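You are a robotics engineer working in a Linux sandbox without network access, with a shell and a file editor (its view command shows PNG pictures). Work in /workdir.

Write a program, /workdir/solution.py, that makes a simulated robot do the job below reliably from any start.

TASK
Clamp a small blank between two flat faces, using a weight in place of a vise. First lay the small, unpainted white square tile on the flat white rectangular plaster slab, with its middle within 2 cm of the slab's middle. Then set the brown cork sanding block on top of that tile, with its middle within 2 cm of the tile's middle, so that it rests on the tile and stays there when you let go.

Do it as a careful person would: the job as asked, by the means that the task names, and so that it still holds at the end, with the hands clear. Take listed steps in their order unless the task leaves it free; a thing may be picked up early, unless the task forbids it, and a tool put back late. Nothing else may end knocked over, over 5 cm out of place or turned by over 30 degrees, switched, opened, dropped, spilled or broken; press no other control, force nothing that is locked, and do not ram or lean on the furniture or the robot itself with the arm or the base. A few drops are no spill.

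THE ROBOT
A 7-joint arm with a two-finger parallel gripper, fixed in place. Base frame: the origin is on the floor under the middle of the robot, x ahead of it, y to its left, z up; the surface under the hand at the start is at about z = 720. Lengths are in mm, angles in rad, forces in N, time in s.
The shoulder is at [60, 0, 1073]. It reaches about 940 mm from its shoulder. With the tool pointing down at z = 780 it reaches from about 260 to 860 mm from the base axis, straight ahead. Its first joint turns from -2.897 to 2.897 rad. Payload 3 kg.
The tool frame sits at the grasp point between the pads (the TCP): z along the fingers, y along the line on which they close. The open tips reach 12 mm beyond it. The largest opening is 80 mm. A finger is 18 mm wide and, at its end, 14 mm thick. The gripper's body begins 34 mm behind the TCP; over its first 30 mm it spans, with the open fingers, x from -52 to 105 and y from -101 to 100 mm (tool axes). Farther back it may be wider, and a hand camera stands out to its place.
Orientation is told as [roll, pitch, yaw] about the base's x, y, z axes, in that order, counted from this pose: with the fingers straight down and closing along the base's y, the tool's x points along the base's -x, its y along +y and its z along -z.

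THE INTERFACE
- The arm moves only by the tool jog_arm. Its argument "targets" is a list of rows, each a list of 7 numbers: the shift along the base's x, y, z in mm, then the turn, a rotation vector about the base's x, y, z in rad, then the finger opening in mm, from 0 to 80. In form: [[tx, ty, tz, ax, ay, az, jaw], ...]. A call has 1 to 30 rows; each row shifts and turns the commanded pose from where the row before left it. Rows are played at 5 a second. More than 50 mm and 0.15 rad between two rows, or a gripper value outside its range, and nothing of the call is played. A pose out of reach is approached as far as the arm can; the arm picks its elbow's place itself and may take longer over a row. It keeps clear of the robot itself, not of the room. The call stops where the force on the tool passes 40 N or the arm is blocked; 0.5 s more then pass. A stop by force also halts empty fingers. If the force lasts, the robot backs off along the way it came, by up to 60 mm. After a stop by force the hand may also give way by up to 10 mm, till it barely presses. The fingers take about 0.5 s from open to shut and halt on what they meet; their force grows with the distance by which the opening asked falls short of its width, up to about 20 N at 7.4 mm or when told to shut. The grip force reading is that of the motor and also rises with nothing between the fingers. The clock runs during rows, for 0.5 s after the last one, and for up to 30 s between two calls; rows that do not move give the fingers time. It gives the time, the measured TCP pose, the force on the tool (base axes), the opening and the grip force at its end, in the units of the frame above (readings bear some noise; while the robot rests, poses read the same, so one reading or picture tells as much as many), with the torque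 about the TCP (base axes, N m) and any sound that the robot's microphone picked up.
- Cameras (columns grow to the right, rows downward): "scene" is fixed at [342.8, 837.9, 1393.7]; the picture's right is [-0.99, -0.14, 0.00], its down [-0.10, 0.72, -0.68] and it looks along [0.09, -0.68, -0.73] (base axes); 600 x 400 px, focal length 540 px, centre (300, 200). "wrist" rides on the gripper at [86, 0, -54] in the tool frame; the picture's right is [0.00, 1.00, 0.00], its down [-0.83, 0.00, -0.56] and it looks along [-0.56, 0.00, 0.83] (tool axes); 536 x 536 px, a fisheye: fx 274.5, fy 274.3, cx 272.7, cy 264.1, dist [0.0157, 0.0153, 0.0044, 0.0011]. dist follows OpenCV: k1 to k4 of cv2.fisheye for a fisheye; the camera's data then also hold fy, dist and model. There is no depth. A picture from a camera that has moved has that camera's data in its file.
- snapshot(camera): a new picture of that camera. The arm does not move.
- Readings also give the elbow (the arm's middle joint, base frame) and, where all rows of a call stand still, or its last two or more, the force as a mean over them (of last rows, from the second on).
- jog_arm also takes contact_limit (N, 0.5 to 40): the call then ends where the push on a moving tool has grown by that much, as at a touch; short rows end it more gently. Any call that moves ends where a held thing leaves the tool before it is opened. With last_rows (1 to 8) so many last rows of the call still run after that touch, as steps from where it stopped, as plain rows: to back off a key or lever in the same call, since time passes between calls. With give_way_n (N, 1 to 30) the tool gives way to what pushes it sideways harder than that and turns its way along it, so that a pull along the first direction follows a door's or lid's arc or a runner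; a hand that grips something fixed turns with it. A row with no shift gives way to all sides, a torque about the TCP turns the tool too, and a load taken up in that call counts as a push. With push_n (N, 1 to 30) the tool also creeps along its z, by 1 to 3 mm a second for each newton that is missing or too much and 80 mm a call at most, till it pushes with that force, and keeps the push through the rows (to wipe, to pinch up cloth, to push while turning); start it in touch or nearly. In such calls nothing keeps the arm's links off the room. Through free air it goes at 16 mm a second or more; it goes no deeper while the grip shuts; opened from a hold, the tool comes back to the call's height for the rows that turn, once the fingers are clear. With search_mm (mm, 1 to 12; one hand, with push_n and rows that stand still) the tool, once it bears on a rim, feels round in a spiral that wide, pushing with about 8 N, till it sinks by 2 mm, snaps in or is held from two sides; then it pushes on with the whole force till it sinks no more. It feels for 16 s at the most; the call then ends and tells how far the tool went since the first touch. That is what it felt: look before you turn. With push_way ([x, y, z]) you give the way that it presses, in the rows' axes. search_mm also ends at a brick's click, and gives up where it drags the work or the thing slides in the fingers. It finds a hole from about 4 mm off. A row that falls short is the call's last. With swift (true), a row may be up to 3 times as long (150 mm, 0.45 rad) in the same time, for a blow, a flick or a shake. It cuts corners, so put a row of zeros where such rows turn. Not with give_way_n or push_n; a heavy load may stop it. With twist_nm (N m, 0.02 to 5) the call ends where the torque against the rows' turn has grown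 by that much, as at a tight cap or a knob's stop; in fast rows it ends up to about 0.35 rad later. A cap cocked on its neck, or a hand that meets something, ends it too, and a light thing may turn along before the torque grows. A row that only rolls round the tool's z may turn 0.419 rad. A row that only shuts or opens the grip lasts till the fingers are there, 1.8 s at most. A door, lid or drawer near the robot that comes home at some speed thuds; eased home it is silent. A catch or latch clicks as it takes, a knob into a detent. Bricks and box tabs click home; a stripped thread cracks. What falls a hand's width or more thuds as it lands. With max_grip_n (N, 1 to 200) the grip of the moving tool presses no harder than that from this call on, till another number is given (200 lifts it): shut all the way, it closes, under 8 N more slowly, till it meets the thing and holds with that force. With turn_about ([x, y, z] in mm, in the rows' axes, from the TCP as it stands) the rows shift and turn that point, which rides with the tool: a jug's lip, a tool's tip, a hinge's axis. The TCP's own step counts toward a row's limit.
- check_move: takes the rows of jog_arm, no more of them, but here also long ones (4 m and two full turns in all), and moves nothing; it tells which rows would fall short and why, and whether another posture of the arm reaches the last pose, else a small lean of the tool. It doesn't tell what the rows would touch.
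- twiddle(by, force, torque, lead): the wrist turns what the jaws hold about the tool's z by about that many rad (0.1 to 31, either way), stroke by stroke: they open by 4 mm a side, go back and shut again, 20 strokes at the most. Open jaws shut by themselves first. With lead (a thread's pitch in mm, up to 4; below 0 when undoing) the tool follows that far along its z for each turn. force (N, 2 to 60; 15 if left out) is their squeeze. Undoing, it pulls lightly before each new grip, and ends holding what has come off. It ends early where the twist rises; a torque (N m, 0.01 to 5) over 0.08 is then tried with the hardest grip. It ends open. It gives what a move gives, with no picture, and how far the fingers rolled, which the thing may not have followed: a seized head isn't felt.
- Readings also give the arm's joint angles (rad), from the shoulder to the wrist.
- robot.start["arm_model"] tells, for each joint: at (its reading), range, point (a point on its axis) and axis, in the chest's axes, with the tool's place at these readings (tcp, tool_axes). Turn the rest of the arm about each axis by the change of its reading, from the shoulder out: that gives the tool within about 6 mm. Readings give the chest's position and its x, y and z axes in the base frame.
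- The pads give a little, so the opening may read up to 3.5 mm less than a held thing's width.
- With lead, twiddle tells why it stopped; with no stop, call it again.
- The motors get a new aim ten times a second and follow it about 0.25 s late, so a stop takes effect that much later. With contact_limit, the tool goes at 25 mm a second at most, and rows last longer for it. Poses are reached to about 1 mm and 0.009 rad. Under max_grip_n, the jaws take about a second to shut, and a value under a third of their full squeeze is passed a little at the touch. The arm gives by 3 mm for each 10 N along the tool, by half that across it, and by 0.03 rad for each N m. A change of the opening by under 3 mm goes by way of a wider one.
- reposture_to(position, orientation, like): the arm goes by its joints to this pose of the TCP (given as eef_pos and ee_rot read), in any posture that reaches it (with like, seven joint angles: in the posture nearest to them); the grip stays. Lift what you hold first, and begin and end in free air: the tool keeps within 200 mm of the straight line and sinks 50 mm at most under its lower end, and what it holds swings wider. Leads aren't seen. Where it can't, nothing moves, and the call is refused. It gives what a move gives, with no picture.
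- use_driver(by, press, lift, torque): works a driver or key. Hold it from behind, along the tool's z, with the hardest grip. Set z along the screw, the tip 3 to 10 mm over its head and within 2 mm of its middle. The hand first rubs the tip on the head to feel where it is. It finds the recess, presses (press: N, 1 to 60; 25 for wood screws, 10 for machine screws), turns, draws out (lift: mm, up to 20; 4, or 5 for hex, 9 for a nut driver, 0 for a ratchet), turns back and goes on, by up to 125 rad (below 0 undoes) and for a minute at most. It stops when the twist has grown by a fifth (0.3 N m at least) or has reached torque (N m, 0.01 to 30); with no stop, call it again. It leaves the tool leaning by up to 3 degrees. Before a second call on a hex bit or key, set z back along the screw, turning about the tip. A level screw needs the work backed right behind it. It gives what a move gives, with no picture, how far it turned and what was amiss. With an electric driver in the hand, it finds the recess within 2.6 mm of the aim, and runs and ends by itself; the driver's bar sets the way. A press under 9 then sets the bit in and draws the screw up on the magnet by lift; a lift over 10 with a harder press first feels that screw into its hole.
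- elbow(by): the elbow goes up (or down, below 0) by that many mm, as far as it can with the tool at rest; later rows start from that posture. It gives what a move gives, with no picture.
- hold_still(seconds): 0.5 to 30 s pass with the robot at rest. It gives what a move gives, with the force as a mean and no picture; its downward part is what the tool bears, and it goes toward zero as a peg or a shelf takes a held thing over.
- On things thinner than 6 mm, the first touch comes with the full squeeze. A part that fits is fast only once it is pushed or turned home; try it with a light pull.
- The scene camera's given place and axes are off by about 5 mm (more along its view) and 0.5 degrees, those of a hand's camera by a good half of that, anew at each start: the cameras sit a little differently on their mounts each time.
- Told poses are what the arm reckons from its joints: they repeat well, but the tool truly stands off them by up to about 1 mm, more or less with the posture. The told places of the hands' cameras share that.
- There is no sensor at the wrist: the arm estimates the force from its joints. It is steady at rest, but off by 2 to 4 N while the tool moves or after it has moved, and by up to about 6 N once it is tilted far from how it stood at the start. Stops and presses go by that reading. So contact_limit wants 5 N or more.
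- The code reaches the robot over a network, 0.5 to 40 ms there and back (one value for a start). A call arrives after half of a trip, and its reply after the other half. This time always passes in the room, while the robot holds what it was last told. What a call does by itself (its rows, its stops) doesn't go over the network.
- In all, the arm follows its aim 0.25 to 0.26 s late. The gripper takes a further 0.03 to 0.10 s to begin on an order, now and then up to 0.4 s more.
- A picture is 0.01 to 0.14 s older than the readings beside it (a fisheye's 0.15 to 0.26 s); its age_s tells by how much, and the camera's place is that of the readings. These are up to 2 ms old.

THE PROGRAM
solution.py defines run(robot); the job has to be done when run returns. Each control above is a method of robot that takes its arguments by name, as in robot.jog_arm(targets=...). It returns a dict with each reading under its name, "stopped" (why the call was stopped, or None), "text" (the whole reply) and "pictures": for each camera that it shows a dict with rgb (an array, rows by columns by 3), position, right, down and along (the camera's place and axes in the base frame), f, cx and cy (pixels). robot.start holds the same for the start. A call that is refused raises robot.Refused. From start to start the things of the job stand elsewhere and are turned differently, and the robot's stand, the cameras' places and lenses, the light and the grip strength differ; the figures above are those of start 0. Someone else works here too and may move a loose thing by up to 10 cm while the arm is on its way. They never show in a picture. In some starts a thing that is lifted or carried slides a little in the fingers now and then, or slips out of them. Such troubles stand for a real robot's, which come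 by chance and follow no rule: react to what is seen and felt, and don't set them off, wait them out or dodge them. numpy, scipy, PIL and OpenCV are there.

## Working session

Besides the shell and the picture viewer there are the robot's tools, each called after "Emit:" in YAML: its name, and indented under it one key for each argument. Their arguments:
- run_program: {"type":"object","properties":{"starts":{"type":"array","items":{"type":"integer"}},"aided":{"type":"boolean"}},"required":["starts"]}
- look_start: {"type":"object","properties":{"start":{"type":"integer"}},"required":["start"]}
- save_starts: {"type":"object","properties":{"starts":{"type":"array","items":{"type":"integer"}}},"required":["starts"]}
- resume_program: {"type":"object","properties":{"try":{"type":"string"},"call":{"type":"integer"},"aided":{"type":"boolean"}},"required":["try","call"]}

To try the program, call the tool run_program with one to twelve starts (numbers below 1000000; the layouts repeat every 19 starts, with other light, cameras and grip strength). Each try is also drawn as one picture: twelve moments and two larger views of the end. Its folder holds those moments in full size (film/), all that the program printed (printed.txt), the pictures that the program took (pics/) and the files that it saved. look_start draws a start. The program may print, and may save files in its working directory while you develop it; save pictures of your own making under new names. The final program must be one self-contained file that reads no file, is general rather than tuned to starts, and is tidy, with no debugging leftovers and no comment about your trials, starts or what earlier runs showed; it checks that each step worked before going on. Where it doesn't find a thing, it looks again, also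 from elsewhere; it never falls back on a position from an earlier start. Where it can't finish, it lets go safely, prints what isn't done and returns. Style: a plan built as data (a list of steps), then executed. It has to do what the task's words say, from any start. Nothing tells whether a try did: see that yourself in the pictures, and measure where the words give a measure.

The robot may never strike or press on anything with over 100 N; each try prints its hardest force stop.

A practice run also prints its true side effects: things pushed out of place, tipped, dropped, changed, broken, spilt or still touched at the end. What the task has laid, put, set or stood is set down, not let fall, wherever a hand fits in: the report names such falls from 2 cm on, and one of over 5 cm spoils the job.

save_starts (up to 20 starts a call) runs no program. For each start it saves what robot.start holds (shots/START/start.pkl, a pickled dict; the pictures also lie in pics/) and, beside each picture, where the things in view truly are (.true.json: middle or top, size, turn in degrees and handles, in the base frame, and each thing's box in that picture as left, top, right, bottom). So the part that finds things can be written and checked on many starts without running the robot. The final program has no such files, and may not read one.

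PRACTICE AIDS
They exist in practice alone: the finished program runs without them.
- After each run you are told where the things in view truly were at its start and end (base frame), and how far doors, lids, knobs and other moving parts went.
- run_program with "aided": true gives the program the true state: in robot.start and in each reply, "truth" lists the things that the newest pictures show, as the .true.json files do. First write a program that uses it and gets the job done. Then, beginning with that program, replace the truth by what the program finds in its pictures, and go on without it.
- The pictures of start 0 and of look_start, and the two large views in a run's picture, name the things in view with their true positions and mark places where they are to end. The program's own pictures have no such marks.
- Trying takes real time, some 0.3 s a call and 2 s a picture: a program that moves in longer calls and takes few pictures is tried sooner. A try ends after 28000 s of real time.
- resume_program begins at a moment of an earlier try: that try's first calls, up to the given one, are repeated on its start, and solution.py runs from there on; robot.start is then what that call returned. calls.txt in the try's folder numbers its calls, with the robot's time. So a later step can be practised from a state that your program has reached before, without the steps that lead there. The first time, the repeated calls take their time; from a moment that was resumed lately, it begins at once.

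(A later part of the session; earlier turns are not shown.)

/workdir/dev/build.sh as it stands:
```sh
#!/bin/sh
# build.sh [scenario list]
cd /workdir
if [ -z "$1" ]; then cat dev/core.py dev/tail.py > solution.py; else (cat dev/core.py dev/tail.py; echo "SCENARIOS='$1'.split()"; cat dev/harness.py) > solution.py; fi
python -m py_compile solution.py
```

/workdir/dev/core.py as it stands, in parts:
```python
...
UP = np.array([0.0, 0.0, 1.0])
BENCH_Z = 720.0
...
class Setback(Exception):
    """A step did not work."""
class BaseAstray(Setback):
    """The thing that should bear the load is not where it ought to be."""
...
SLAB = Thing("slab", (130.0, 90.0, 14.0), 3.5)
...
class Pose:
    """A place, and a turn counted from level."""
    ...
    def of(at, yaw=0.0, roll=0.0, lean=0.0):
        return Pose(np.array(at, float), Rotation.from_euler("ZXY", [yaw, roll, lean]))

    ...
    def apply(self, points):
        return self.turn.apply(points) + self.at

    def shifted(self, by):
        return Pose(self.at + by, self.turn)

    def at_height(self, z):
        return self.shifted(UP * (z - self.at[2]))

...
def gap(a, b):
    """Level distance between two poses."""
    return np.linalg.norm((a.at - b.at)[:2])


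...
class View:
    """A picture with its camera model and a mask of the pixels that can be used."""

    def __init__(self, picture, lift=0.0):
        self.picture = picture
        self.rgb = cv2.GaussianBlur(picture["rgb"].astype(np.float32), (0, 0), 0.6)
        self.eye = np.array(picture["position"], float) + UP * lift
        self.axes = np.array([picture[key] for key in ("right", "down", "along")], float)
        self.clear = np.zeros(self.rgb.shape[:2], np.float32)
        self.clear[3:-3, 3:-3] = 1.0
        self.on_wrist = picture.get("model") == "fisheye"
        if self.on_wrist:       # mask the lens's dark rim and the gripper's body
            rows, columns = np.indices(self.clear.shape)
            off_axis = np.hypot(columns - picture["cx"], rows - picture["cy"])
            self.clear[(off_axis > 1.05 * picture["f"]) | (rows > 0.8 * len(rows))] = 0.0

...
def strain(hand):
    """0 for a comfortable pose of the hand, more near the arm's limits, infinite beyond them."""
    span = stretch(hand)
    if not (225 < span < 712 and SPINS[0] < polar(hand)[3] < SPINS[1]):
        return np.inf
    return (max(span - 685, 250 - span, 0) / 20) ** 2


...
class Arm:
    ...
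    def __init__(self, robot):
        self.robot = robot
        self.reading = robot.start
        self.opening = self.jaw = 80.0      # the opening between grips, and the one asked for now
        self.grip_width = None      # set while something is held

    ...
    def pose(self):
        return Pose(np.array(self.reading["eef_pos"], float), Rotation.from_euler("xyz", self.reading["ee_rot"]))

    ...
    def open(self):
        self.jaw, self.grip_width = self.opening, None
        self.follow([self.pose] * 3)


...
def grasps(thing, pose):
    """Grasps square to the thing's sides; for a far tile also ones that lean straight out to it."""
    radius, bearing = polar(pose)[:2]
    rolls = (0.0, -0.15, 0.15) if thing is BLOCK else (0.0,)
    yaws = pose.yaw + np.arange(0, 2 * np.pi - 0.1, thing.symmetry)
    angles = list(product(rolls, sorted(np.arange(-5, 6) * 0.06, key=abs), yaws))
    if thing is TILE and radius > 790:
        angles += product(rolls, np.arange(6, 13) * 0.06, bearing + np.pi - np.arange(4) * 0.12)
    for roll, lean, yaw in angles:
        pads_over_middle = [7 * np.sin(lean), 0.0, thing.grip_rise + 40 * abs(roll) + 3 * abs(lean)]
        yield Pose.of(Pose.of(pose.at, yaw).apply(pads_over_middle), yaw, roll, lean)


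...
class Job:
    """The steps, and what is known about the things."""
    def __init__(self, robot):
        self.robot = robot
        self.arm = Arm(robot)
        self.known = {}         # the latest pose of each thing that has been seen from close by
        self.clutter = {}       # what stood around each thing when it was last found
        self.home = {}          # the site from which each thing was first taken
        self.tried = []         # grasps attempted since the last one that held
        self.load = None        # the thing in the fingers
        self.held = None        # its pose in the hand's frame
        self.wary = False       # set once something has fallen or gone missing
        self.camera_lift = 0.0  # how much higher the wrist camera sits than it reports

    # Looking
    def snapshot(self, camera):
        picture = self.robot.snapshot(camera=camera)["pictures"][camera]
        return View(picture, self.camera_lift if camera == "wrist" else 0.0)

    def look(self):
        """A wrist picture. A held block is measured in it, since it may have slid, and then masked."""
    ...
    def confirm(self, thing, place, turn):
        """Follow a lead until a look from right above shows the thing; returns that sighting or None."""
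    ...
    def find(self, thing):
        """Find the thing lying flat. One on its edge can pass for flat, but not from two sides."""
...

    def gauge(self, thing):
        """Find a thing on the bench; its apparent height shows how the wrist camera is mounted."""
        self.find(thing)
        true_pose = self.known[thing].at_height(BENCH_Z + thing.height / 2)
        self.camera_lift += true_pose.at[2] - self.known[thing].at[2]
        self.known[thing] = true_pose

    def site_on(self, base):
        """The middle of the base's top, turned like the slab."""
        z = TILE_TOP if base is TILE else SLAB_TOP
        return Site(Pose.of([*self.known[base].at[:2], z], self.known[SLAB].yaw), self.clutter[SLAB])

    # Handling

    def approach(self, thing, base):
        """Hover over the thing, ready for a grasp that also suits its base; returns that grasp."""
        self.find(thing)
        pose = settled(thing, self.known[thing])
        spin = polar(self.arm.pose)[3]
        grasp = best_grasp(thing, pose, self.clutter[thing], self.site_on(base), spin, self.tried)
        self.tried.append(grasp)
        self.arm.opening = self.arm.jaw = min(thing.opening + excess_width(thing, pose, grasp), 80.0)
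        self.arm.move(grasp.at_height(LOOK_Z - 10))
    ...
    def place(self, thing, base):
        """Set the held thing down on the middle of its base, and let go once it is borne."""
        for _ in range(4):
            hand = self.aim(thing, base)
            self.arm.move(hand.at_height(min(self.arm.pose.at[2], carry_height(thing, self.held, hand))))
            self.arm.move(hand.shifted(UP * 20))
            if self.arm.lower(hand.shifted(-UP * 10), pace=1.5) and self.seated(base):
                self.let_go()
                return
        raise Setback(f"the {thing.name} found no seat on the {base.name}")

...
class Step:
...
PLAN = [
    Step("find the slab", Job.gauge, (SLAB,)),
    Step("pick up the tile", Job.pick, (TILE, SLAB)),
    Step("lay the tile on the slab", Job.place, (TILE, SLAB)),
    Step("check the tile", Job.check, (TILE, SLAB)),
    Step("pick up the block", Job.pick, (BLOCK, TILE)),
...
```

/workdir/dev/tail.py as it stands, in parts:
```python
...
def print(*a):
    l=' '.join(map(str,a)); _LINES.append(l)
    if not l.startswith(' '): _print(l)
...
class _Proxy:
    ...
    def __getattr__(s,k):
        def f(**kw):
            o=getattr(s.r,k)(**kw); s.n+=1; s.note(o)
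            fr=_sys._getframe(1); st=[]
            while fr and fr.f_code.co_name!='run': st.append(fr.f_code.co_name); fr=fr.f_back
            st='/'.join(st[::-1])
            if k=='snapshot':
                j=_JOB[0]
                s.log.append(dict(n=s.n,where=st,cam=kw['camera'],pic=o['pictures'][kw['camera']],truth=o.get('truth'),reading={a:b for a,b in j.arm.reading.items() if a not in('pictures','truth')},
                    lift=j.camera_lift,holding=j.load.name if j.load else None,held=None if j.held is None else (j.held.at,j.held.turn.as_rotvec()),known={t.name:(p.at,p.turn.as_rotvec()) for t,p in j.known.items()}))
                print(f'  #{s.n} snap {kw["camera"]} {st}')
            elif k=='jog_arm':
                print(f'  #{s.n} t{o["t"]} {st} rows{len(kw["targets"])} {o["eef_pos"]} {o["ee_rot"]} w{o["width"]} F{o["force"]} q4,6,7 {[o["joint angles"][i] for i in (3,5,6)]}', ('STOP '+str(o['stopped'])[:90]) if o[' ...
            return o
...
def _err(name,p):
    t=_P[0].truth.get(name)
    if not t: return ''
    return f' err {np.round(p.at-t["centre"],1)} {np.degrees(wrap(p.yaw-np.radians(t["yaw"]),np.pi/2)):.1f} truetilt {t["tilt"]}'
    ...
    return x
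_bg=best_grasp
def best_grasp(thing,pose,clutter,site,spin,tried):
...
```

```bash
cd /workdir && python - <<'E'
s=open('dev/core.py').read()
def rep(a,b):
    global s
    assert s.count(a)==1,(s.count(a),a)
    s=s.replace(a,b)
rep('''    def __init__(self, picture, lift=0.0):''','''    def __init__(self, picture, shift=0.0):''')
rep('''np.array(picture["position"], float) + UP * lift''','''np.array(picture["position"], float) + shift''')
rep('''        self.camera_lift = 0.0  # how much higher the wrist camera sits than it reports
''','''        self.mount_error = np.zeros(3)      # true minus reported place of the wrist camera, in the hand's frame
''')
rep('''        return View(picture, self.camera_lift if camera == "wrist" else 0.0)''',
    '''        return View(picture, self.arm.pose.turn.apply(self.mount_error) if camera == "wrist" else 0.0)''')
rep('''        """Find a thing on the bench; its apparent height shows how the wrist camera is mounted."""
        self.find(thing)
        true_pose = self.known[thing].at_height(BENCH_Z + thing.height / 2)
        self.camera_lift += true_pose.at[2] - self.known[thing].at[2]
        self.known[thing] = true_pose
''','''        """Find a thing on the bench, and learn from it how the wrist camera sits on its mount.

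        Its apparent height gives the error upward, its apparent shift as the hand turns the error sideways.
        """
        self.find(thing)
        first, first_turn = self.known[thing], self.arm.pose.turn
        seen = self.confirm(thing, first, 1.2)
        if seen is None or gap(first, seen.pose) > 16:
            raise Setback(f"the {thing.name} is no longer where it was")
        turn = self.arm.pose.turn
        sideways = np.linalg.solve((first_turn.as_matrix() - turn.as_matrix())[:2, :2], (seen.pose.at - first.at)[:2])
        error = np.array([*sideways, BENCH_Z + thing.height / 2 - (first.at[2] + seen.pose.at[2]) / 2])
        self.mount_error += error
        self.known[thing] = seen.pose.shifted(turn.apply(error))
''')
rep('''        raise Setback(f"the {thing.name} found no seat on the {base.name}")''','''        raise BaseAstray(f"the {thing.name} found no seat on the {base.name}")''')
rep('''    """Grasps square to the thing's sides; for a far tile also ones that lean straight out to it."""''',
    '''    """Grasps square to the thing's sides; for a far tile also ones that lean out to its near half."""''')
rep('''    for roll, lean, yaw in angles:
        pads_over_middle = [7 * np.sin(lean), 0.0, thing.grip_rise + 40 * abs(roll) + 3 * abs(lean)]
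        yield Pose.of(Pose.of(pose.at, yaw).apply(pads_over_middle), yaw, roll, lean)
''','''    short = np.clip(radius - 866, 0, 10)
    for roll, lean, yaw in angles:
        offset = [7 * np.sin(lean) + short, 0.0, thing.grip_rise + 40 * abs(roll) + 3 * abs(lean)]
        yield Pose.of(Pose.of(pose.at, yaw).apply(offset), yaw, roll, lean)
''')
rep('225 < span < 712','225 < span < 715')
open('dev/core.py','w').write(s)
t=open('dev/tail.py').read()
t=t.replace('lift=j.camera_lift','lift=j.arm.pose.turn.apply(j.mount_error)')
t=t.replace('_bg=best_grasp','''_gauge=Job.gauge
def _g(self,thing):
    _gauge(self,thing); print('mount',np.round(self.mount_error,1),_err('slab',self.known[SLAB]))
PLAN[0]=Step(PLAN[0].title,_g,PLAN[0].things)
_bg=best_grasp''')
open('dev/tail.py','w').write(t)
E
grep -n "camera_lift" dev/*.py | grep -v core_0 | head; sh dev/build.sh; cat runs/018_start196/calls.txt | head -16
```

```text
1 5.6 s jog_arm
2 5.6 s snapshot
3 10.2 s jog_arm
4 10.2 s snapshot
5 16.5 s jog_arm
6 16.5 s snapshot
7 18.6 s jog_arm
8 22.7 s jog_arm
9 24.2 s jog_arm
10 25.7 s jog_arm
11 27.6 s jog_arm
12 28.9 s jog_arm
13 28.9 s snapshot
14 31.5 s jog_arm
15 31.5 s snapshot
16 37.2 s jog_arm
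```

```bash
cd /workdir && python - <<'E'
s=open('dev/core.py').read()
a=s.index('    def gauge(self, thing):'); b=s.index('    def site_on(self, base):')
s=s[:a]+'''    def gauge(self, thing):
        """Find a thing on the bench, and learn from it how the wrist camera sits on its mount.

        Its apparent height gives the error upward, and its apparent shift as the hand turns gives
        the error sideways. A large correction is checked by one more look.
        """
        self.find(thing)
        for _ in range(3):
            before, turn_before = self.known[thing], self.arm.pose.turn
            seen = self.confirm(thing, before, 1.2)
            if seen is None or gap(before, seen.pose) > 25:
                break
            after, turn = seen.pose, self.arm.pose.turn
            sideways = np.linalg.solve((turn_before.as_matrix() - turn.as_matrix())[:2, :2], (after.at - before.at)[:2])
            error = np.array([*sideways, BENCH_Z + thing.height / 2 - (before.at[2] + after.at[2]) / 2])
            self.mount_error += error
            self.known[thing] = after.shifted(turn.apply(error))
            if np.linalg.norm(sideways) < 5:
                return
        raise Setback(f"the {thing.name} does not stay in one place")

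'''+s[b:]
open('dev/core.py','w').write(s)
E
awk 'length>120{print FNR": "length}' dev/core.py; sh dev/build.sh
```

```text
(no output)
```

Emit:
resume_program:
  try: "018_start196"
  call: 11
  aided: true

```text
start 196: the program ran to its end; ended at 462 s after 127 calls; force stops 0; side effects: none; picture: runs/020_start196/film.png
truly, at the start (base frame, mm): blank tile middle [296.0, 768.0, 727.0], turned 95.0 degrees; plaster plaque middle [117.0, 773.0, 727.0], turned -17.0 degrees; sanding block middle [331.0, 428.0, 735.0], turned 170.0 degrees; paint pot cap middle [230.0, 800.0, 757.0], turned 90.0 degrees
truly, at the end (base frame, mm): blank tile middle [323.0, 874.0, 727.0], turned 34.0 degrees; plaster plaque middle [117.0, 773.0, 727.0], turned -17.0 degrees; sanding block middle [331.0, 428.0, 735.0], turned 170.0 degrees; paint pot cap middle [229.0, 799.0, 757.0], turned 91.0 degrees; paint pot middle [229.0, 799.0, 740.0], turned 91.0 degrees; paint pot cap middle [265.0, 865.0, 757.0], turned 120.0 degrees; paint pot cap middle [210.0, 920.0, 757.0], turned 150.0 degrees; paint pot middle [265.0, 865.0, 740.0], turned 120.0 degrees; paint pot middle [210.0, 920.0, 740.0], turned 150.0 degrees; paint pot cap middle [250.0, 990.0, 757.0], turned -180.0 degrees; paint pot middle [250.0, 990.0, 740.0], turned -180.0 degrees; glue bottle cap middle [361.0, 1039.0, 802.0], turned -120.0 degrees; glue bottle middle [361.0, 1039.0, 761.0], turned -120.0 degrees; flattened carton middle [478.0, 869.0, 722.0], turned 90.0 degrees; paint pot cap middle [382.0, 1074.0, 763.0], turned -170.0 degrees; paint pot cap middle [415.0, 1076.0, 763.0], turned -161.0 degrees
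mount [ 0.7 -2.6  0.9]  err [ 0.9  0.5 -0.1] -0.2 truetilt 0
Could not pick up the tile: the fingers closed to 0 mm, not on the tile's sides.
Could not pick up the tile: the tile is nowhere to be seen.
Could not pick up the tile: the tile is nowhere to be seen.
Could not pick up the tile: the tile is nowhere to be seen.
Not done: pick up the tile; lay the tile on the slab; check the tile; pick up the block; set the block on the tile; check the block.
```

```bash
cd /workdir && cut -c1-250 runs/020_start196/trace.txt | sed -n 1,62p
```

```text
    see slab: 
  #1 t35.6 _g/gauge/find/leads/hover/move/follow rows30 [549.7, 272.8, 978.5] [0.005, -0.007, 0.882] w80.0 F[-0.2, 1.7, 0.3] q4,6,7 [2.138, 0.855, -0.328]  
  #2 t36.5 _g/gauge/find/leads/hover/move/follow rows2 [552.2, 268.5, 979.8] [0.005, -0.007, 0.872] w80.0 F[-0.5, 0.7, 0.5] q4,6,7 [2.138, 0.857, -0.33]  
  #3 snap wrist _g/gauge/find/leads/look/snapshot
    see slab: 
  #4 snap scene _g/gauge/find/leads/snapshot
    see slab: [125.  767.1 727.3] y163 t0.1 s1.00 v1.00 c0.49 err [ 8.  -5.9  0.3] -0.2 truetilt 0
  #5 t46.0 _g/gauge/find/confirm/hover/move/follow rows30 [161.1, 715.1, 861.3] [-0.003, 0.009, 1.799] w80.0 F[0.2, -0.4, 1.1] q4,6,7 [1.424, 0.991, -0.11]  
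  #6 t47.9 _g/gauge/find/confirm/hover/move/follow rows7 [123.5, 756.7, 849.8] [-0.002, 0.011, 1.857] w80.0 F[0.9, -1.1, 1.7] q4,6,7 [1.171, 1.084, -0.145]  
  #7 snap wrist _g/gauge/find/confirm/look/snapshot
    see slab: [115.6 772.1 726.2] y163 t0.1 s1.00 v1.00 c0.48 err [-1.4 -0.9 -0.8] -0.3 truetilt 0
  #8 t52.0 _g/gauge/confirm/hover/move/follow rows16 [114.1, 758.5, 850.1] [-0.004, -0.007, 3.065] w80.0 F[-1.7, 1.1, 1.0] q4,6,7 [1.169, 1.114, -1.285]  
  #9 snap wrist _g/gauge/confirm/look/snapshot
    see slab: [118.4 770.8 726. ] y163 t0.0 s1.00 v1.00 c0.60 err [ 1.4 -2.2 -1. ] -0.2 truetilt 0
mount [ 0.7 -2.6  0.9]  err [ 0.9  0.5 -0.1] -0.2 truetilt 0
    see tile: [322.2 837.8 727.1] y1 t0.0 s1.00 v0.77 c0.71 err [ 5.2 -5.2  0.1] 0.2 truetilt 0 | EDGE[  51.4 -209.2  734.1] y76 t0.0 s0.82 v1.00 c0.61 | EDGE[  50.3 -213.4  734.1] y75 t0.0 s0.80 v1.00 c0.59
  #10 t61.7 pick/approach/find/confirm/hover/move/follow rows10 [287.2, 724.5, 849.9] [0.002, -0.003, 2.838] w80.0 F[-1.7, 0.0, 0.3] q4,6,7 [1.173, 1.107, -1.3]  
  #11 snap wrist pick/approach/find/confirm/look/snapshot
    fit slab_unmoved slab: moved [ 0.   0.6 -0.5] inhand [ 176.     3.1 -124. ] [ 0.4 -0.1  0.3] s1.00 v1.00 c0.28 err [ 0.9  1.  -0.6] -0.0 truetilt 0
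    see tile: [318.7 844.8 727.2] y90 t0.0 s0.98 v1.00 c0.34 err [1.7 1.8 0.2] -0.5 truetilt 0
  #12 t66.8 pick/approach/find/confirm/hover/move/follow rows16 [282.4, 727.2, 850.0] [0.004, 0.0, 1.644] w80.0 F[-1.3, -0.6, 0.3] q4,6,7 [1.178, 1.059, -0.171]  
  #13 snap wrist pick/approach/find/confirm/look/snapshot
    fit slab_unmoved slab: moved [ 0.4  1.9 -0.9] inhand [  60.   159.7 -124.6] [68.9 -0.1  0.2] s1.00 v0.88 c0.50 err [ 1.3  2.3 -1. ] 0.0 truetilt 0
    see tile: [319.1 844.8 727. ] y89 t0.0 s1.00 v1.00 c0.37 err [2.1 1.8 0. ] -1.9 truetilt 0
    grasp tile polar [869.69   1.27 736.8    3.14   0.     0.6 ] stretch 713 crowd [10.68, 1.0, 10.68, 1.0]
  #14 t74.9 pick/approach/move/follow rows30 [309.7, 814.8, 842.1] [-0.002, 0.505, -2.332] w53.0 F[-0.9, 0.2, 0.7] q4,6,7 [0.981, 0.742, -2.143]  
  #15 t77.7 pick/approach/move/follow rows11 [314.7, 832.0, 839.7] [-0.009, 0.6, -1.875] w53.0 F[0.2, -1.1, 1.3] q4,6,7 [0.967, 0.513, -2.69]  
  #16 snap wrist pick/approach/lies_flat/look/snapshot
    fit slab_unmoved slab: moved [ 1.3  0.2 -0. ] inhand [ 158.  -168.8  -30.1] [-89.4  34.4   0.1] s1.00 v0.32 c0.51 err [ 2.2  0.6 -0.1] 0.4 truetilt 0
    see tile: [318.2 842.7 727.2] y0 t0.0 s1.00 v1.00 c0.68 err [ 1.2 -0.3  0.2] -1.0 truetilt 0
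  #17 t80.3 pick/move/follow rows4 [313.8, 829.0, 790.3] [-0.002, 0.606, -1.853] w53.0 F[0.4, -0.1, 2.6] q4,6,7 [0.897, 0.457, -2.71]  
  #18 t84.6 pick/lower/follow rows18 [314.7, 829.8, 741.7] [0.002, 0.597, -1.852] w53.0 F[-0.5, 0.3, 2.9] q4,6,7 [0.693, 0.466, -2.808] STOP stopped in row 18: the force on the tool changed by as much as was asked; the commanded po 
  #19 t85.9 pick/lower/follow rows2 [314.4, 829.7, 740.6] [-0.007, 0.597, -1.859] w53.0 F[-0.5, -0.1, 1.7] q4,6,7 [0.693, 0.463, -2.81] STOP stopped in row 2: the force on the tool changed by as much as was asked; the commanded pos 
  #20 t86.8 pick/move/follow rows2 [314.4, 828.7, 742.5] [0.0, 0.604, -1.855] w53.0 F[0.9, 0.3, 0.4] q4,6,7 [0.724, 0.447, -2.784]  
  #21 t88.3 pick/close/follow rows3 [314.2, 829.7, 742.5] [0.005, 0.6, -1.852] w0.0 F[-0.2, -0.3, -0.2] q4,6,7 [0.71, 0.457, -2.789]  
Could not pick up the tile: the fingers closed to 0 mm, not on the tile's sides.
  #22 t89.8 free_hand/let_go/open/follow rows3 [314.2, 829.7, 742.5] [0.005, 0.6, -1.852] w53.0 F[-0.5, 0.0, -0.4] q4,6,7 [0.71, 0.457, -2.789]  
  #23 t91.5 free_hand/let_go/rise/move/follow rows6 [313.9, 829.1, 849.9] [0.005, 0.6, -1.852] w53.0 F[0.4, -0.4, 0.0] q4,6,7 [1.012, 0.503, -2.7]  
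  #24 t93.8 pick/approach/find/confirm/hover/move/follow rows9 [282.6, 726.3, 850.4] [-0.007, 0.0, -1.85] w53.0 F[-0.3, 1.1, 1.1] q4,6,7 [1.162, 1.145, -2.852]  
  #25 snap wrist pick/approach/find/confirm/look/snapshot
    fit slab_unmoved slab: moved [-1.3 -1.3  0.2] inhand [   1.7 -171.3 -124.5] [-90.9  -0.    0.4] s0.95 v1.00 c0.55 err [-0.4 -0.9  0.1] 0.1 truetilt 0
    see tile: 
  #26 t97.2 pick/approach/find/leads/hover/move/follow rows7 [282.6, 727.6, 979.9] [0.004, 0.005, -1.85] w53.0 F[0.1, 0.1, -0.4] q4,6,7 [1.091, 1.342, -2.889]  
  #27 snap wrist pick/approach/find/leads/look/snapshot
    see tile: [325.7 875.6 727.4] y34 t0.0 s1.00 v1.00 c0.73 err [2.7 1.6 0.4] 0.0 truetilt 0
  #28 t107.4 pick/approach/find/confirm/hover/move/follow rows16 [280.6, 727.2, 849.9] [0.003, -0.007, -3.051] w53.0 F[-1.1, -0.2, 1.6] q4,6,7 [1.162, 1.11, -1.698]  
  #29 snap wrist pick/approach/find/confirm/look/snapshot
    fit slab_unmoved slab: moved [-0.6  1.1 -0.3] inhand [ 157.5  -62.3 -124.3] [-22.5  -0.3   0.4] s0.95 v0.64 c0.47 err [ 0.3  1.6 -0.4] -0.3 truetilt 0
    see tile: [324.8 875.3 727.4] y35 t0.0 s1.00 v1.00 c0.40 err [1.8 1.3 0.4] 0.7 truetilt 0 | EDGE[325.6 869.6 734. ] y34 t0.0 s0.81 v1.00 c0.26
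  #30 t112.5 pick/approach/find/confirm/hover/move/follow rows16 [280.1, 727.1, 849.6] [-0.005, 0.003, 2.032] w53.0 F[-0.1, -0.6, 0.7] q4,6,7 [1.189, 1.049, -0.56]  
  #31 snap wrist pick/approach/find/confirm/look/snapshot
    fit slab_unmoved slab: moved [-0.3  1.6 -0.4] inhand [ 115.6  124.8 -122.1] [46.6  0.1 -0.3] s1.00 v0.68 c0.46 err [ 0.6  2.1 -0.5] 0.0 truetilt 0
    see tile: 
  #32 snap scene pick/approach/find/leads/snapshot
    see tile: [158.9 585.6 727. ] y99 t0.0 s0.68 v1.00 c0.28 err [-164.1 -288.4    0. ] -24.9 truetilt 0 | EDGE[149.6 501.9 734.1] y34 t0.0 s0.77 v1.00 c0.42 | EDGE[141.4 504.3 734.1] y113 t0.0 s0.76 v1.00 c0.27
  #33 t124.7 pick/approach/find/confirm/hover/move/follow rows17 [159.6, 586.1, 849.9] [-0.002, -0.002, -2.92] w53.0 F[0.5, 0.6, 1.5] q4,6,7 [2.021, 0.747, -1.541]  
  #34 snap wrist pick/approach/find/confirm/look/snapshot
    fit slab_unmoved slab: moved [-1.5  1.  -0.1] inhand [   0.5 -193.1 -123.5] [-29.4   0.    0.2] s0.99 v1.00 c0.35 err [-0.6  1.5 -0.2] 0.3 truetilt 0
    see tile: 
  #35 t129.9 pick/approach/find/confirm/hover/move/follow rows16 [149.2, 501.6, 850.4] [0.002, 0.0, 2.154] w53.0 F[-0.3, 0.9, 0.0] q4,6,7 [2.353, 0.543, -0.475]  
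  #36 snap wrist pick/approach/find/confirm/look/snapshot
    fit slab_unmoved slab: moved [ 1.4  0.2 -0. ] inhand [ 243.5 -125.1 -123.3] [39.7 -0.1  0.1] s1.00 v0.12 c0.52 err [ 2.3  0.6 -0.1] 0.2 truetilt 0
```

View /workdir/runs/020_start196/film.png

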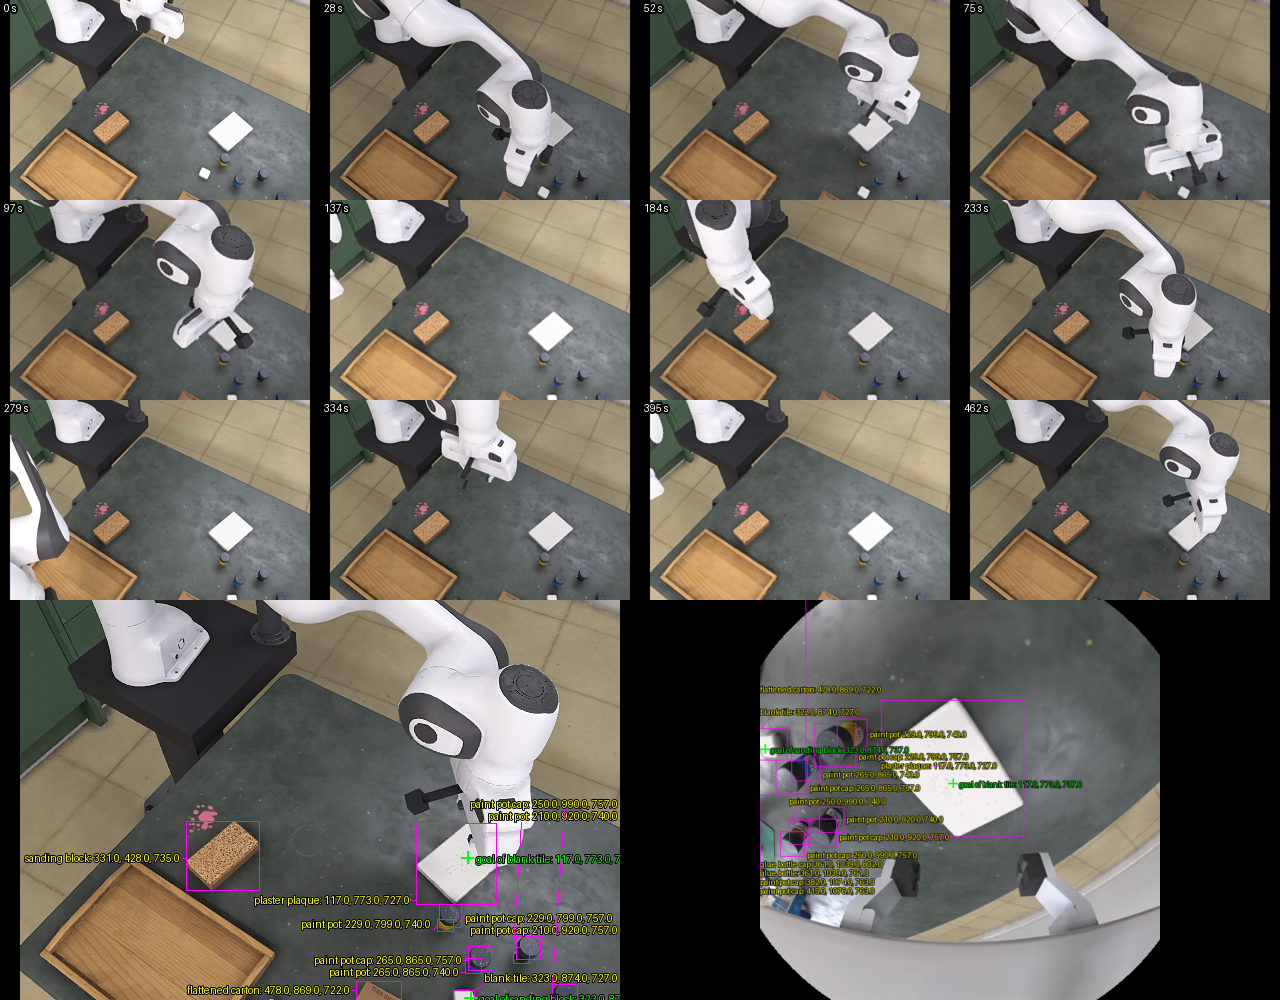

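```bash
cd /workdir && python - <<'E'
s=open('dev/core.py').read()
def rep(a,b):
    global s
    assert s.count(a)==1,(s.count(a),a)
    s=s.replace(a,b)
rep('''    """Grasps square to the thing's sides; for a far tile also ones that lean out to its near half."""''',
    '''    """Grasps square to the thing's sides; for a far tile also ones that lean straight out to it."""''')
rep('''    short = np.clip(radius - 866, 0, 10)
    for roll, lean, yaw in angles:
        offset = [7 * np.sin(lean) + short, 0.0, thing.grip_rise + 40 * abs(roll) + 3 * abs(lean)]
        yield Pose.of(Pose.of(pose.at, yaw).apply(offset), yaw, roll, lean)
''','''    for roll, lean, yaw in angles:
        pads_over_middle = [7 * np.sin(lean), 0.0, thing.grip_rise + 40 * abs(roll) + 3 * abs(lean)]
        yield Pose.of(Pose.of(pose.at, yaw).apply(pads_over_middle), yaw, roll, lean)
''')
rep('225 < span < 715','225 < span < 712')
open('dev/core.py','w').write(s)
E
diff dev/core_016.py dev/core.py; sh dev/build.sh
```

```text
160c160
<     def __init__(self, picture, lift=0.0):
---
>     def __init__(self, picture, shift=0.0):
163c163
<         self.eye = np.array(picture["position"], float) + UP * lift
---
>         self.eye = np.array(picture["position"], float) + shift
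734c734
<         self.camera_lift = 0.0  # how much higher the wrist camera sits than it reports
---
>         self.mount_error = np.zeros(3)      # true minus reported place of the wrist camera, in the hand's frame
740c740
<         return View(picture, self.camera_lift if camera == "wrist" else 0.0)
---
>         return View(picture, self.arm.pose.turn.apply(self.mount_error) if camera == "wrist" else 0.0)
865c865,869
<         """Find a thing on the bench; its apparent height shows how the wrist camera is mounted."""
---
>         """Find a thing on the bench, and learn from it how the wrist camera sits on its mount.
> 
>         Its apparent height gives the error upward, and its apparent shift as the hand turns gives
>         the error sideways. A large correction is checked by one more look.
>         """
867,869c871,883
<         true_pose = self.known[thing].at_height(BENCH_Z + thing.height / 2)
<         self.camera_lift += true_pose.at[2] - self.known[thing].at[2]
<         self.known[thing] = true_pose
---
>         for _ in range(3):
>             before, turn_before = self.known[thing], self.arm.pose.turn
>             seen = self.confirm(thing, before, 1.2)
>             if seen is None or gap(before, seen.pose) > 25:
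>                 break
>             after, turn = seen.pose, self.arm.pose.turn
>             sideways = np.linalg.solve((turn_before.as_matrix() - turn.as_matrix())[:2, :2], (after.at - before.at)[:2])
>             error = np.array([*sideways, BENCH_Z + thing.height / 2 - (before.at[2] + after.at[2]) / 2])
>             self.mount_error += error
>             self.known[thing] = after.shifted(turn.apply(error))
>             if np.linalg.norm(sideways) < 5:
>                 return
>         raise Setback(f"the {thing.name} does not stay in one place")
964c978
<         raise Setback(f"the {thing.name} found no seat on the {base.name}")
---
>         raise BaseAstray(f"the {thing.name} found no seat on the {base.name}")
```

Emit:
run_program:
  starts: [150,135,130,177,158,129]
  aided: true

```text
start 150: the program ran to its end; ended at 91 s after 50 calls; force stops 0; side effects: none; picture: runs/021_start150/film.png
truly, at the start (base frame, mm): blank tile middle [832.0, 225.0, 727.0], turned 93.0 degrees; plaster plaque middle [660.0, 308.0, 727.0], turned -144.0 degrees; sanding block middle [555.0, 503.0, 735.0], turned 125.0 degrees
truly, at the end (base frame, mm): plaster plaque middle [660.0, 308.0, 727.0], turned -144.0 degrees; sanding block middle [660.0, 307.0, 763.0], turned 36.0 degrees; paint pot cap middle [799.0, 474.0, 757.0], turned 45.0 degrees; paint pot middle [799.0, 474.0, 740.0], turned 45.0 degrees; paint pot cap middle [870.0, 495.0, 757.0], turned 75.0 degrees; paint pot middle [870.0, 495.0, 740.0], turned 75.0 degrees; blank dish middle [913.0, 160.0, 734.0], turned 51.0 degrees; casting tray middle [757.0, 21.0, 732.0], turned 45.0 degrees; paint pot cap middle [870.0, 573.0, 757.0], turned 105.0 degrees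; paint pot middle [870.0, 573.0, 740.0], turned 105.0 degrees; flattened carton middle [1023.0, 347.0, 722.0], turned 45.0 degrees; paint pot cap middle [948.0, 594.0, 757.0], turned 135.0 degrees; paint pot middle [948.0, 594.0, 740.0], turned 135.0 degrees; newspaper middle [1060.0, 359.0, 726.0], its own corners [[1027.0, 251.0, 724.0], [1172.0, 373.0, 722.0], [1091.0, 468.0, 729.0], [974.0, 323.0, 756.0]], 94% lying open; tissue middle [1073.0, 351.0, 725.0], its own corners [[1052.0, 311.0, 725.0], [1116.0, 367.0, 724.0], [1095.0, 391.0, 725.0], [1031.0, 335.0, 725.0]], 100% lying open
mount [ 7.6  2.  -5.8]  err [2.5 0.6 0.6] -0.1 truetilt 0
The tile rests on the slab, 2 mm from its middle.
The block rests on the tile, 1 mm from its middle.
Done: the tile is clamped between the slab and the block.

start 135: the program ran to its end; ended at 83 s after 48 calls; force stops 0; side effects: none; picture: runs/021_start135/film.png
truly, at the start (base frame, mm): blank tile middle [404.0, -148.0, 727.0], turned -87.0 degrees; plaster plaque middle [645.0, -67.0, 727.0], turned -112.0 degrees; sanding block middle [510.0, -157.0, 735.0], turned 80.0 degrees; casting tray middle [450.0, -470.0, 732.0], turned 0.0 degrees; blank dish middle [659.0, -482.0, 734.0], turned 6.0 degrees
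truly, at the end (base frame, mm): plaster plaque middle [645.0, -67.0, 727.0], turned -112.0 degrees; sanding block middle [645.0, -67.0, 763.0], turned 68.0 degrees; paint pot cap middle [800.0, -180.0, 757.0], turned 0.0 degrees; paint pot middle [800.0, -180.0, 740.0], turned 0.0 degrees; paint pot cap middle [865.0, -215.0, 757.0], turned 30.0 degrees; paint pot middle [865.0, -215.0, 740.0], turned 30.0 degrees; paint pot cap middle [920.0, -160.0, 757.0], turned 60.0 degrees; paint pot middle [920.0, -160.0, 740.0], turned 60.0 degrees; paint pot cap middle [990.0, -200.0, 757.0], turned 90.0 degrees; paint pot middle [990.0, -200.0, 740.0], turned 90.0 degrees; blank dish middle [659.0, -482.0, 734.0], turned 6.0 degrees; flattened carton middle [869.0, -428.0, 722.0], turned 0.0 degrees
mount [ 0.3 -0.9  0.5]  err [1.6 0.4 0.1] 0.2 truetilt 0
The tile rests on the slab, 2 mm from its middle.
The block rests on the tile, 1 mm from its middle.
Done: the tile is clamped between the slab and the block.

start 130: the program ran to its end; ended at 80 s after 48 calls; force stops 0; side effects: none; picture: runs/021_start130/film.png
truly, at the start (base frame, mm): blank tile middle [721.0, 412.0, 727.0], turned -20.0 degrees; plaster plaque middle [591.0, 484.0, 727.0], turned 130.0 degrees; sanding block middle [473.0, 292.0, 735.0], turned 125.0 degrees; casting tray middle [721.0, -14.0, 732.0], turned 45.0 degrees
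truly, at the end (base frame, mm): plaster plaque middle [591.0, 484.0, 727.0], turned 130.0 degrees; sanding block middle [587.0, 490.0, 763.0], turned 129.0 degrees; paint pot cap middle [764.0, 438.0, 757.0], turned 45.0 degrees; paint pot middle [764.0, 438.0, 740.0], turned 45.0 degrees; paint pot cap middle [835.0, 537.0, 757.0], turned 105.0 degrees; paint pot middle [835.0, 537.0, 740.0], turned 105.0 degrees; paint pot cap middle [912.0, 558.0, 757.0], turned 135.0 degrees; paint pot middle [912.0, 558.0, 740.0], turned 135.0 degrees; glue bottle cap middle [1025.0, 514.0, 802.0], turned -165.0 degrees; flattened carton middle [988.0, 312.0, 722.0], turned 45.0 degrees; glue bottle middle [1025.0, 514.0, 761.0], turned -165.0 degrees
mount [ 0.  -0.9  1.1]  err [1.9 0.5 0.2] -0.6 truetilt 0
The tile rests on the slab, 7 mm from its middle.
The block rests on the tile, 1 mm from its middle.
Done: the tile is clamped between the slab and the block.

start 177: the program ran to its end; ended at 83 s after 48 calls; force stops 0; side effects: none; picture: runs/021_start177/film.png
truly, at the start (base frame, mm): blank tile middle [296.0, 768.0, 727.0], turned 95.0 degrees; plaster plaque middle [117.0, 773.0, 727.0], turned -17.0 degrees; sanding block middle [331.0, 428.0, 735.0], turned 170.0 degrees; casting tray middle [520.0, 450.0, 732.0], turned 90.0 degrees
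truly, at the end (base frame, mm): plaster plaque middle [117.0, 773.0, 727.0], turned -17.0 degrees; sanding block middle [117.0, 772.0, 763.0], turned 163.0 degrees; paint pot cap middle [230.0, 800.0, 757.0], turned 90.0 degrees; paint pot middle [230.0, 800.0, 740.0], turned 90.0 degrees; paint pot cap middle [265.0, 865.0, 757.0], turned 120.0 degrees; paint pot cap middle [210.0, 920.0, 757.0], turned 150.0 degrees; paint pot middle [265.0, 865.0, 740.0], turned 120.0 degrees; paint pot middle [210.0, 920.0, 740.0], turned 150.0 degrees; paint pot cap middle [250.0, 990.0, 757.0], turned -180.0 degrees; paint pot middle [250.0, 990.0, 740.0], turned -180.0 degrees; glue bottle cap middle [361.0, 1039.0, 802.0], turned -120.0 degrees; glue bottle middle [361.0, 1039.0, 761.0], turned -120.0 degrees; flattened carton middle [478.0, 869.0, 722.0], turned 90.0 degrees; newspaper middle [496.0, 903.0, 726.0], its own corners [[548.0, 803.0, 724.0], [564.0, 993.0, 722.0], [440.0, 1003.0, 729.0], [460.0, 817.0, 756.0]], 94% lying open; tissue middle [511.0, 907.0, 725.0], its own corners [[524.0, 864.0, 725.0], [529.0, 948.0, 724.0], [498.0, 951.0, 725.0], [492.0, 866.0, 725.0]], 100% lying open; blank dish middle [532.0, 659.0, 734.0], turned 96.0 degrees
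mount [-0.1  2.3  1.1]  err [-1.9 -1.5  0.1] -0.3 truetilt 0
The tile rests on the slab, 2 mm from its middle.
The block rests on the tile, 1 mm from its middle.
Done: the tile is clamped between the slab and the block.

start 158: the program ran to its end; ended at 109 s after 62 calls; force stops 0; side effects: none; picture: runs/021_start158/film.png
truly, at the start (base frame, mm): blank tile middle [296.0, 768.0, 727.0], turned 95.0 degrees; plaster plaque middle [117.0, 773.0, 727.0], turned -17.0 degrees; sanding block middle [331.0, 428.0, 735.0], turned 170.0 degrees; paint pot cap middle [230.0, 800.0, 757.0], turned 90.0 degrees; paint pot middle [230.0, 800.0, 740.0], turned 90.0 degrees; paint pot cap middle [265.0, 865.0, 757.0], turned 120.0 degrees
truly, at the end (base frame, mm): plaster plaque middle [117.0, 773.0, 727.0], turned -17.0 degrees; sanding block middle [119.0, 779.0, 763.0], turned -167.0 degrees; paint pot cap middle [229.0, 798.0, 757.0], turned 90.0 degrees; paint pot middle [229.0, 798.0, 740.0], turned 90.0 degrees; paint pot cap middle [265.0, 865.0, 757.0], turned 120.0 degrees; paint pot cap middle [210.0, 920.0, 757.0], turned 150.0 degrees; paint pot middle [265.0, 865.0, 740.0], turned 120.0 degrees; paint pot middle [210.0, 920.0, 740.0], turned 150.0 degrees; paint pot middle [250.0, 990.0, 740.0], turned -180.0 degrees; flattened carton middle [478.0, 869.0, 722.0], turned 90.0 degrees; blank dish middle [532.0, 659.0, 734.0], turned 96.0 degrees
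mount [ 3.9  1.5 -0.4]  err [-2.2  1.1  0. ] -0.2 truetilt 0
Could not pick up the tile: the fingers closed to 0 mm, not on the tile's sides.
The tile rests on the slab, 5 mm from its middle.
The block rests on the tile, 1 mm from its middle.
Done: the tile is clamped between the slab and the block.

start 129: the program ran to its end; ended at 91 s after 48 calls; force stops 0; side effects: none; picture: runs/021_start129/film.png
truly, at the start (base frame, mm): blank tile middle [681.0, 398.0, 727.0], turned 37.0 degrees; plaster plaque middle [655.0, 561.0, 727.0], turned 48.0 degrees; sanding block middle [296.0, 326.0, 735.0], turned 125.0 degrees
truly, at the end (base frame, mm): plaster plaque middle [655.0, 561.0, 727.0], turned 48.0 degrees; sanding block middle [655.0, 562.0, 763.0], turned -132.0 degrees; paint pot cap middle [728.0, 474.0, 757.0], turned 45.0 degrees; paint pot middle [728.0, 474.0, 740.0], turned 45.0 degrees; paint pot cap middle [799.0, 495.0, 757.0], turned 75.0 degrees; paint pot cap middle [799.0, 573.0, 757.0], turned 105.0 degrees; paint pot middle [799.0, 495.0, 740.0], turned 75.0 degrees; paint pot middle [799.0, 573.0, 740.0], turned 105.0 degrees; flattened carton middle [953.0, 347.0, 722.0], turned 45.0 degrees; newspaper middle [989.0, 358.0, 726.0], its own corners [[956.0, 250.0, 724.0], [1101.0, 373.0, 722.0], [1021.0, 468.0, 729.0], [903.0, 322.0, 756.0]], 94% lying open; blank dish middle [843.0, 160.0, 734.0], turned 51.0 degrees
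mount [-1.9  0.4 -2.3]  err [-0.9  3.6 -0.1] 0.1 truetilt 0
The tile rests on the slab, 2 mm from its middle.
The block rests on the tile, 0 mm from its middle.
Done: the tile is clamped between the slab and the block.
```

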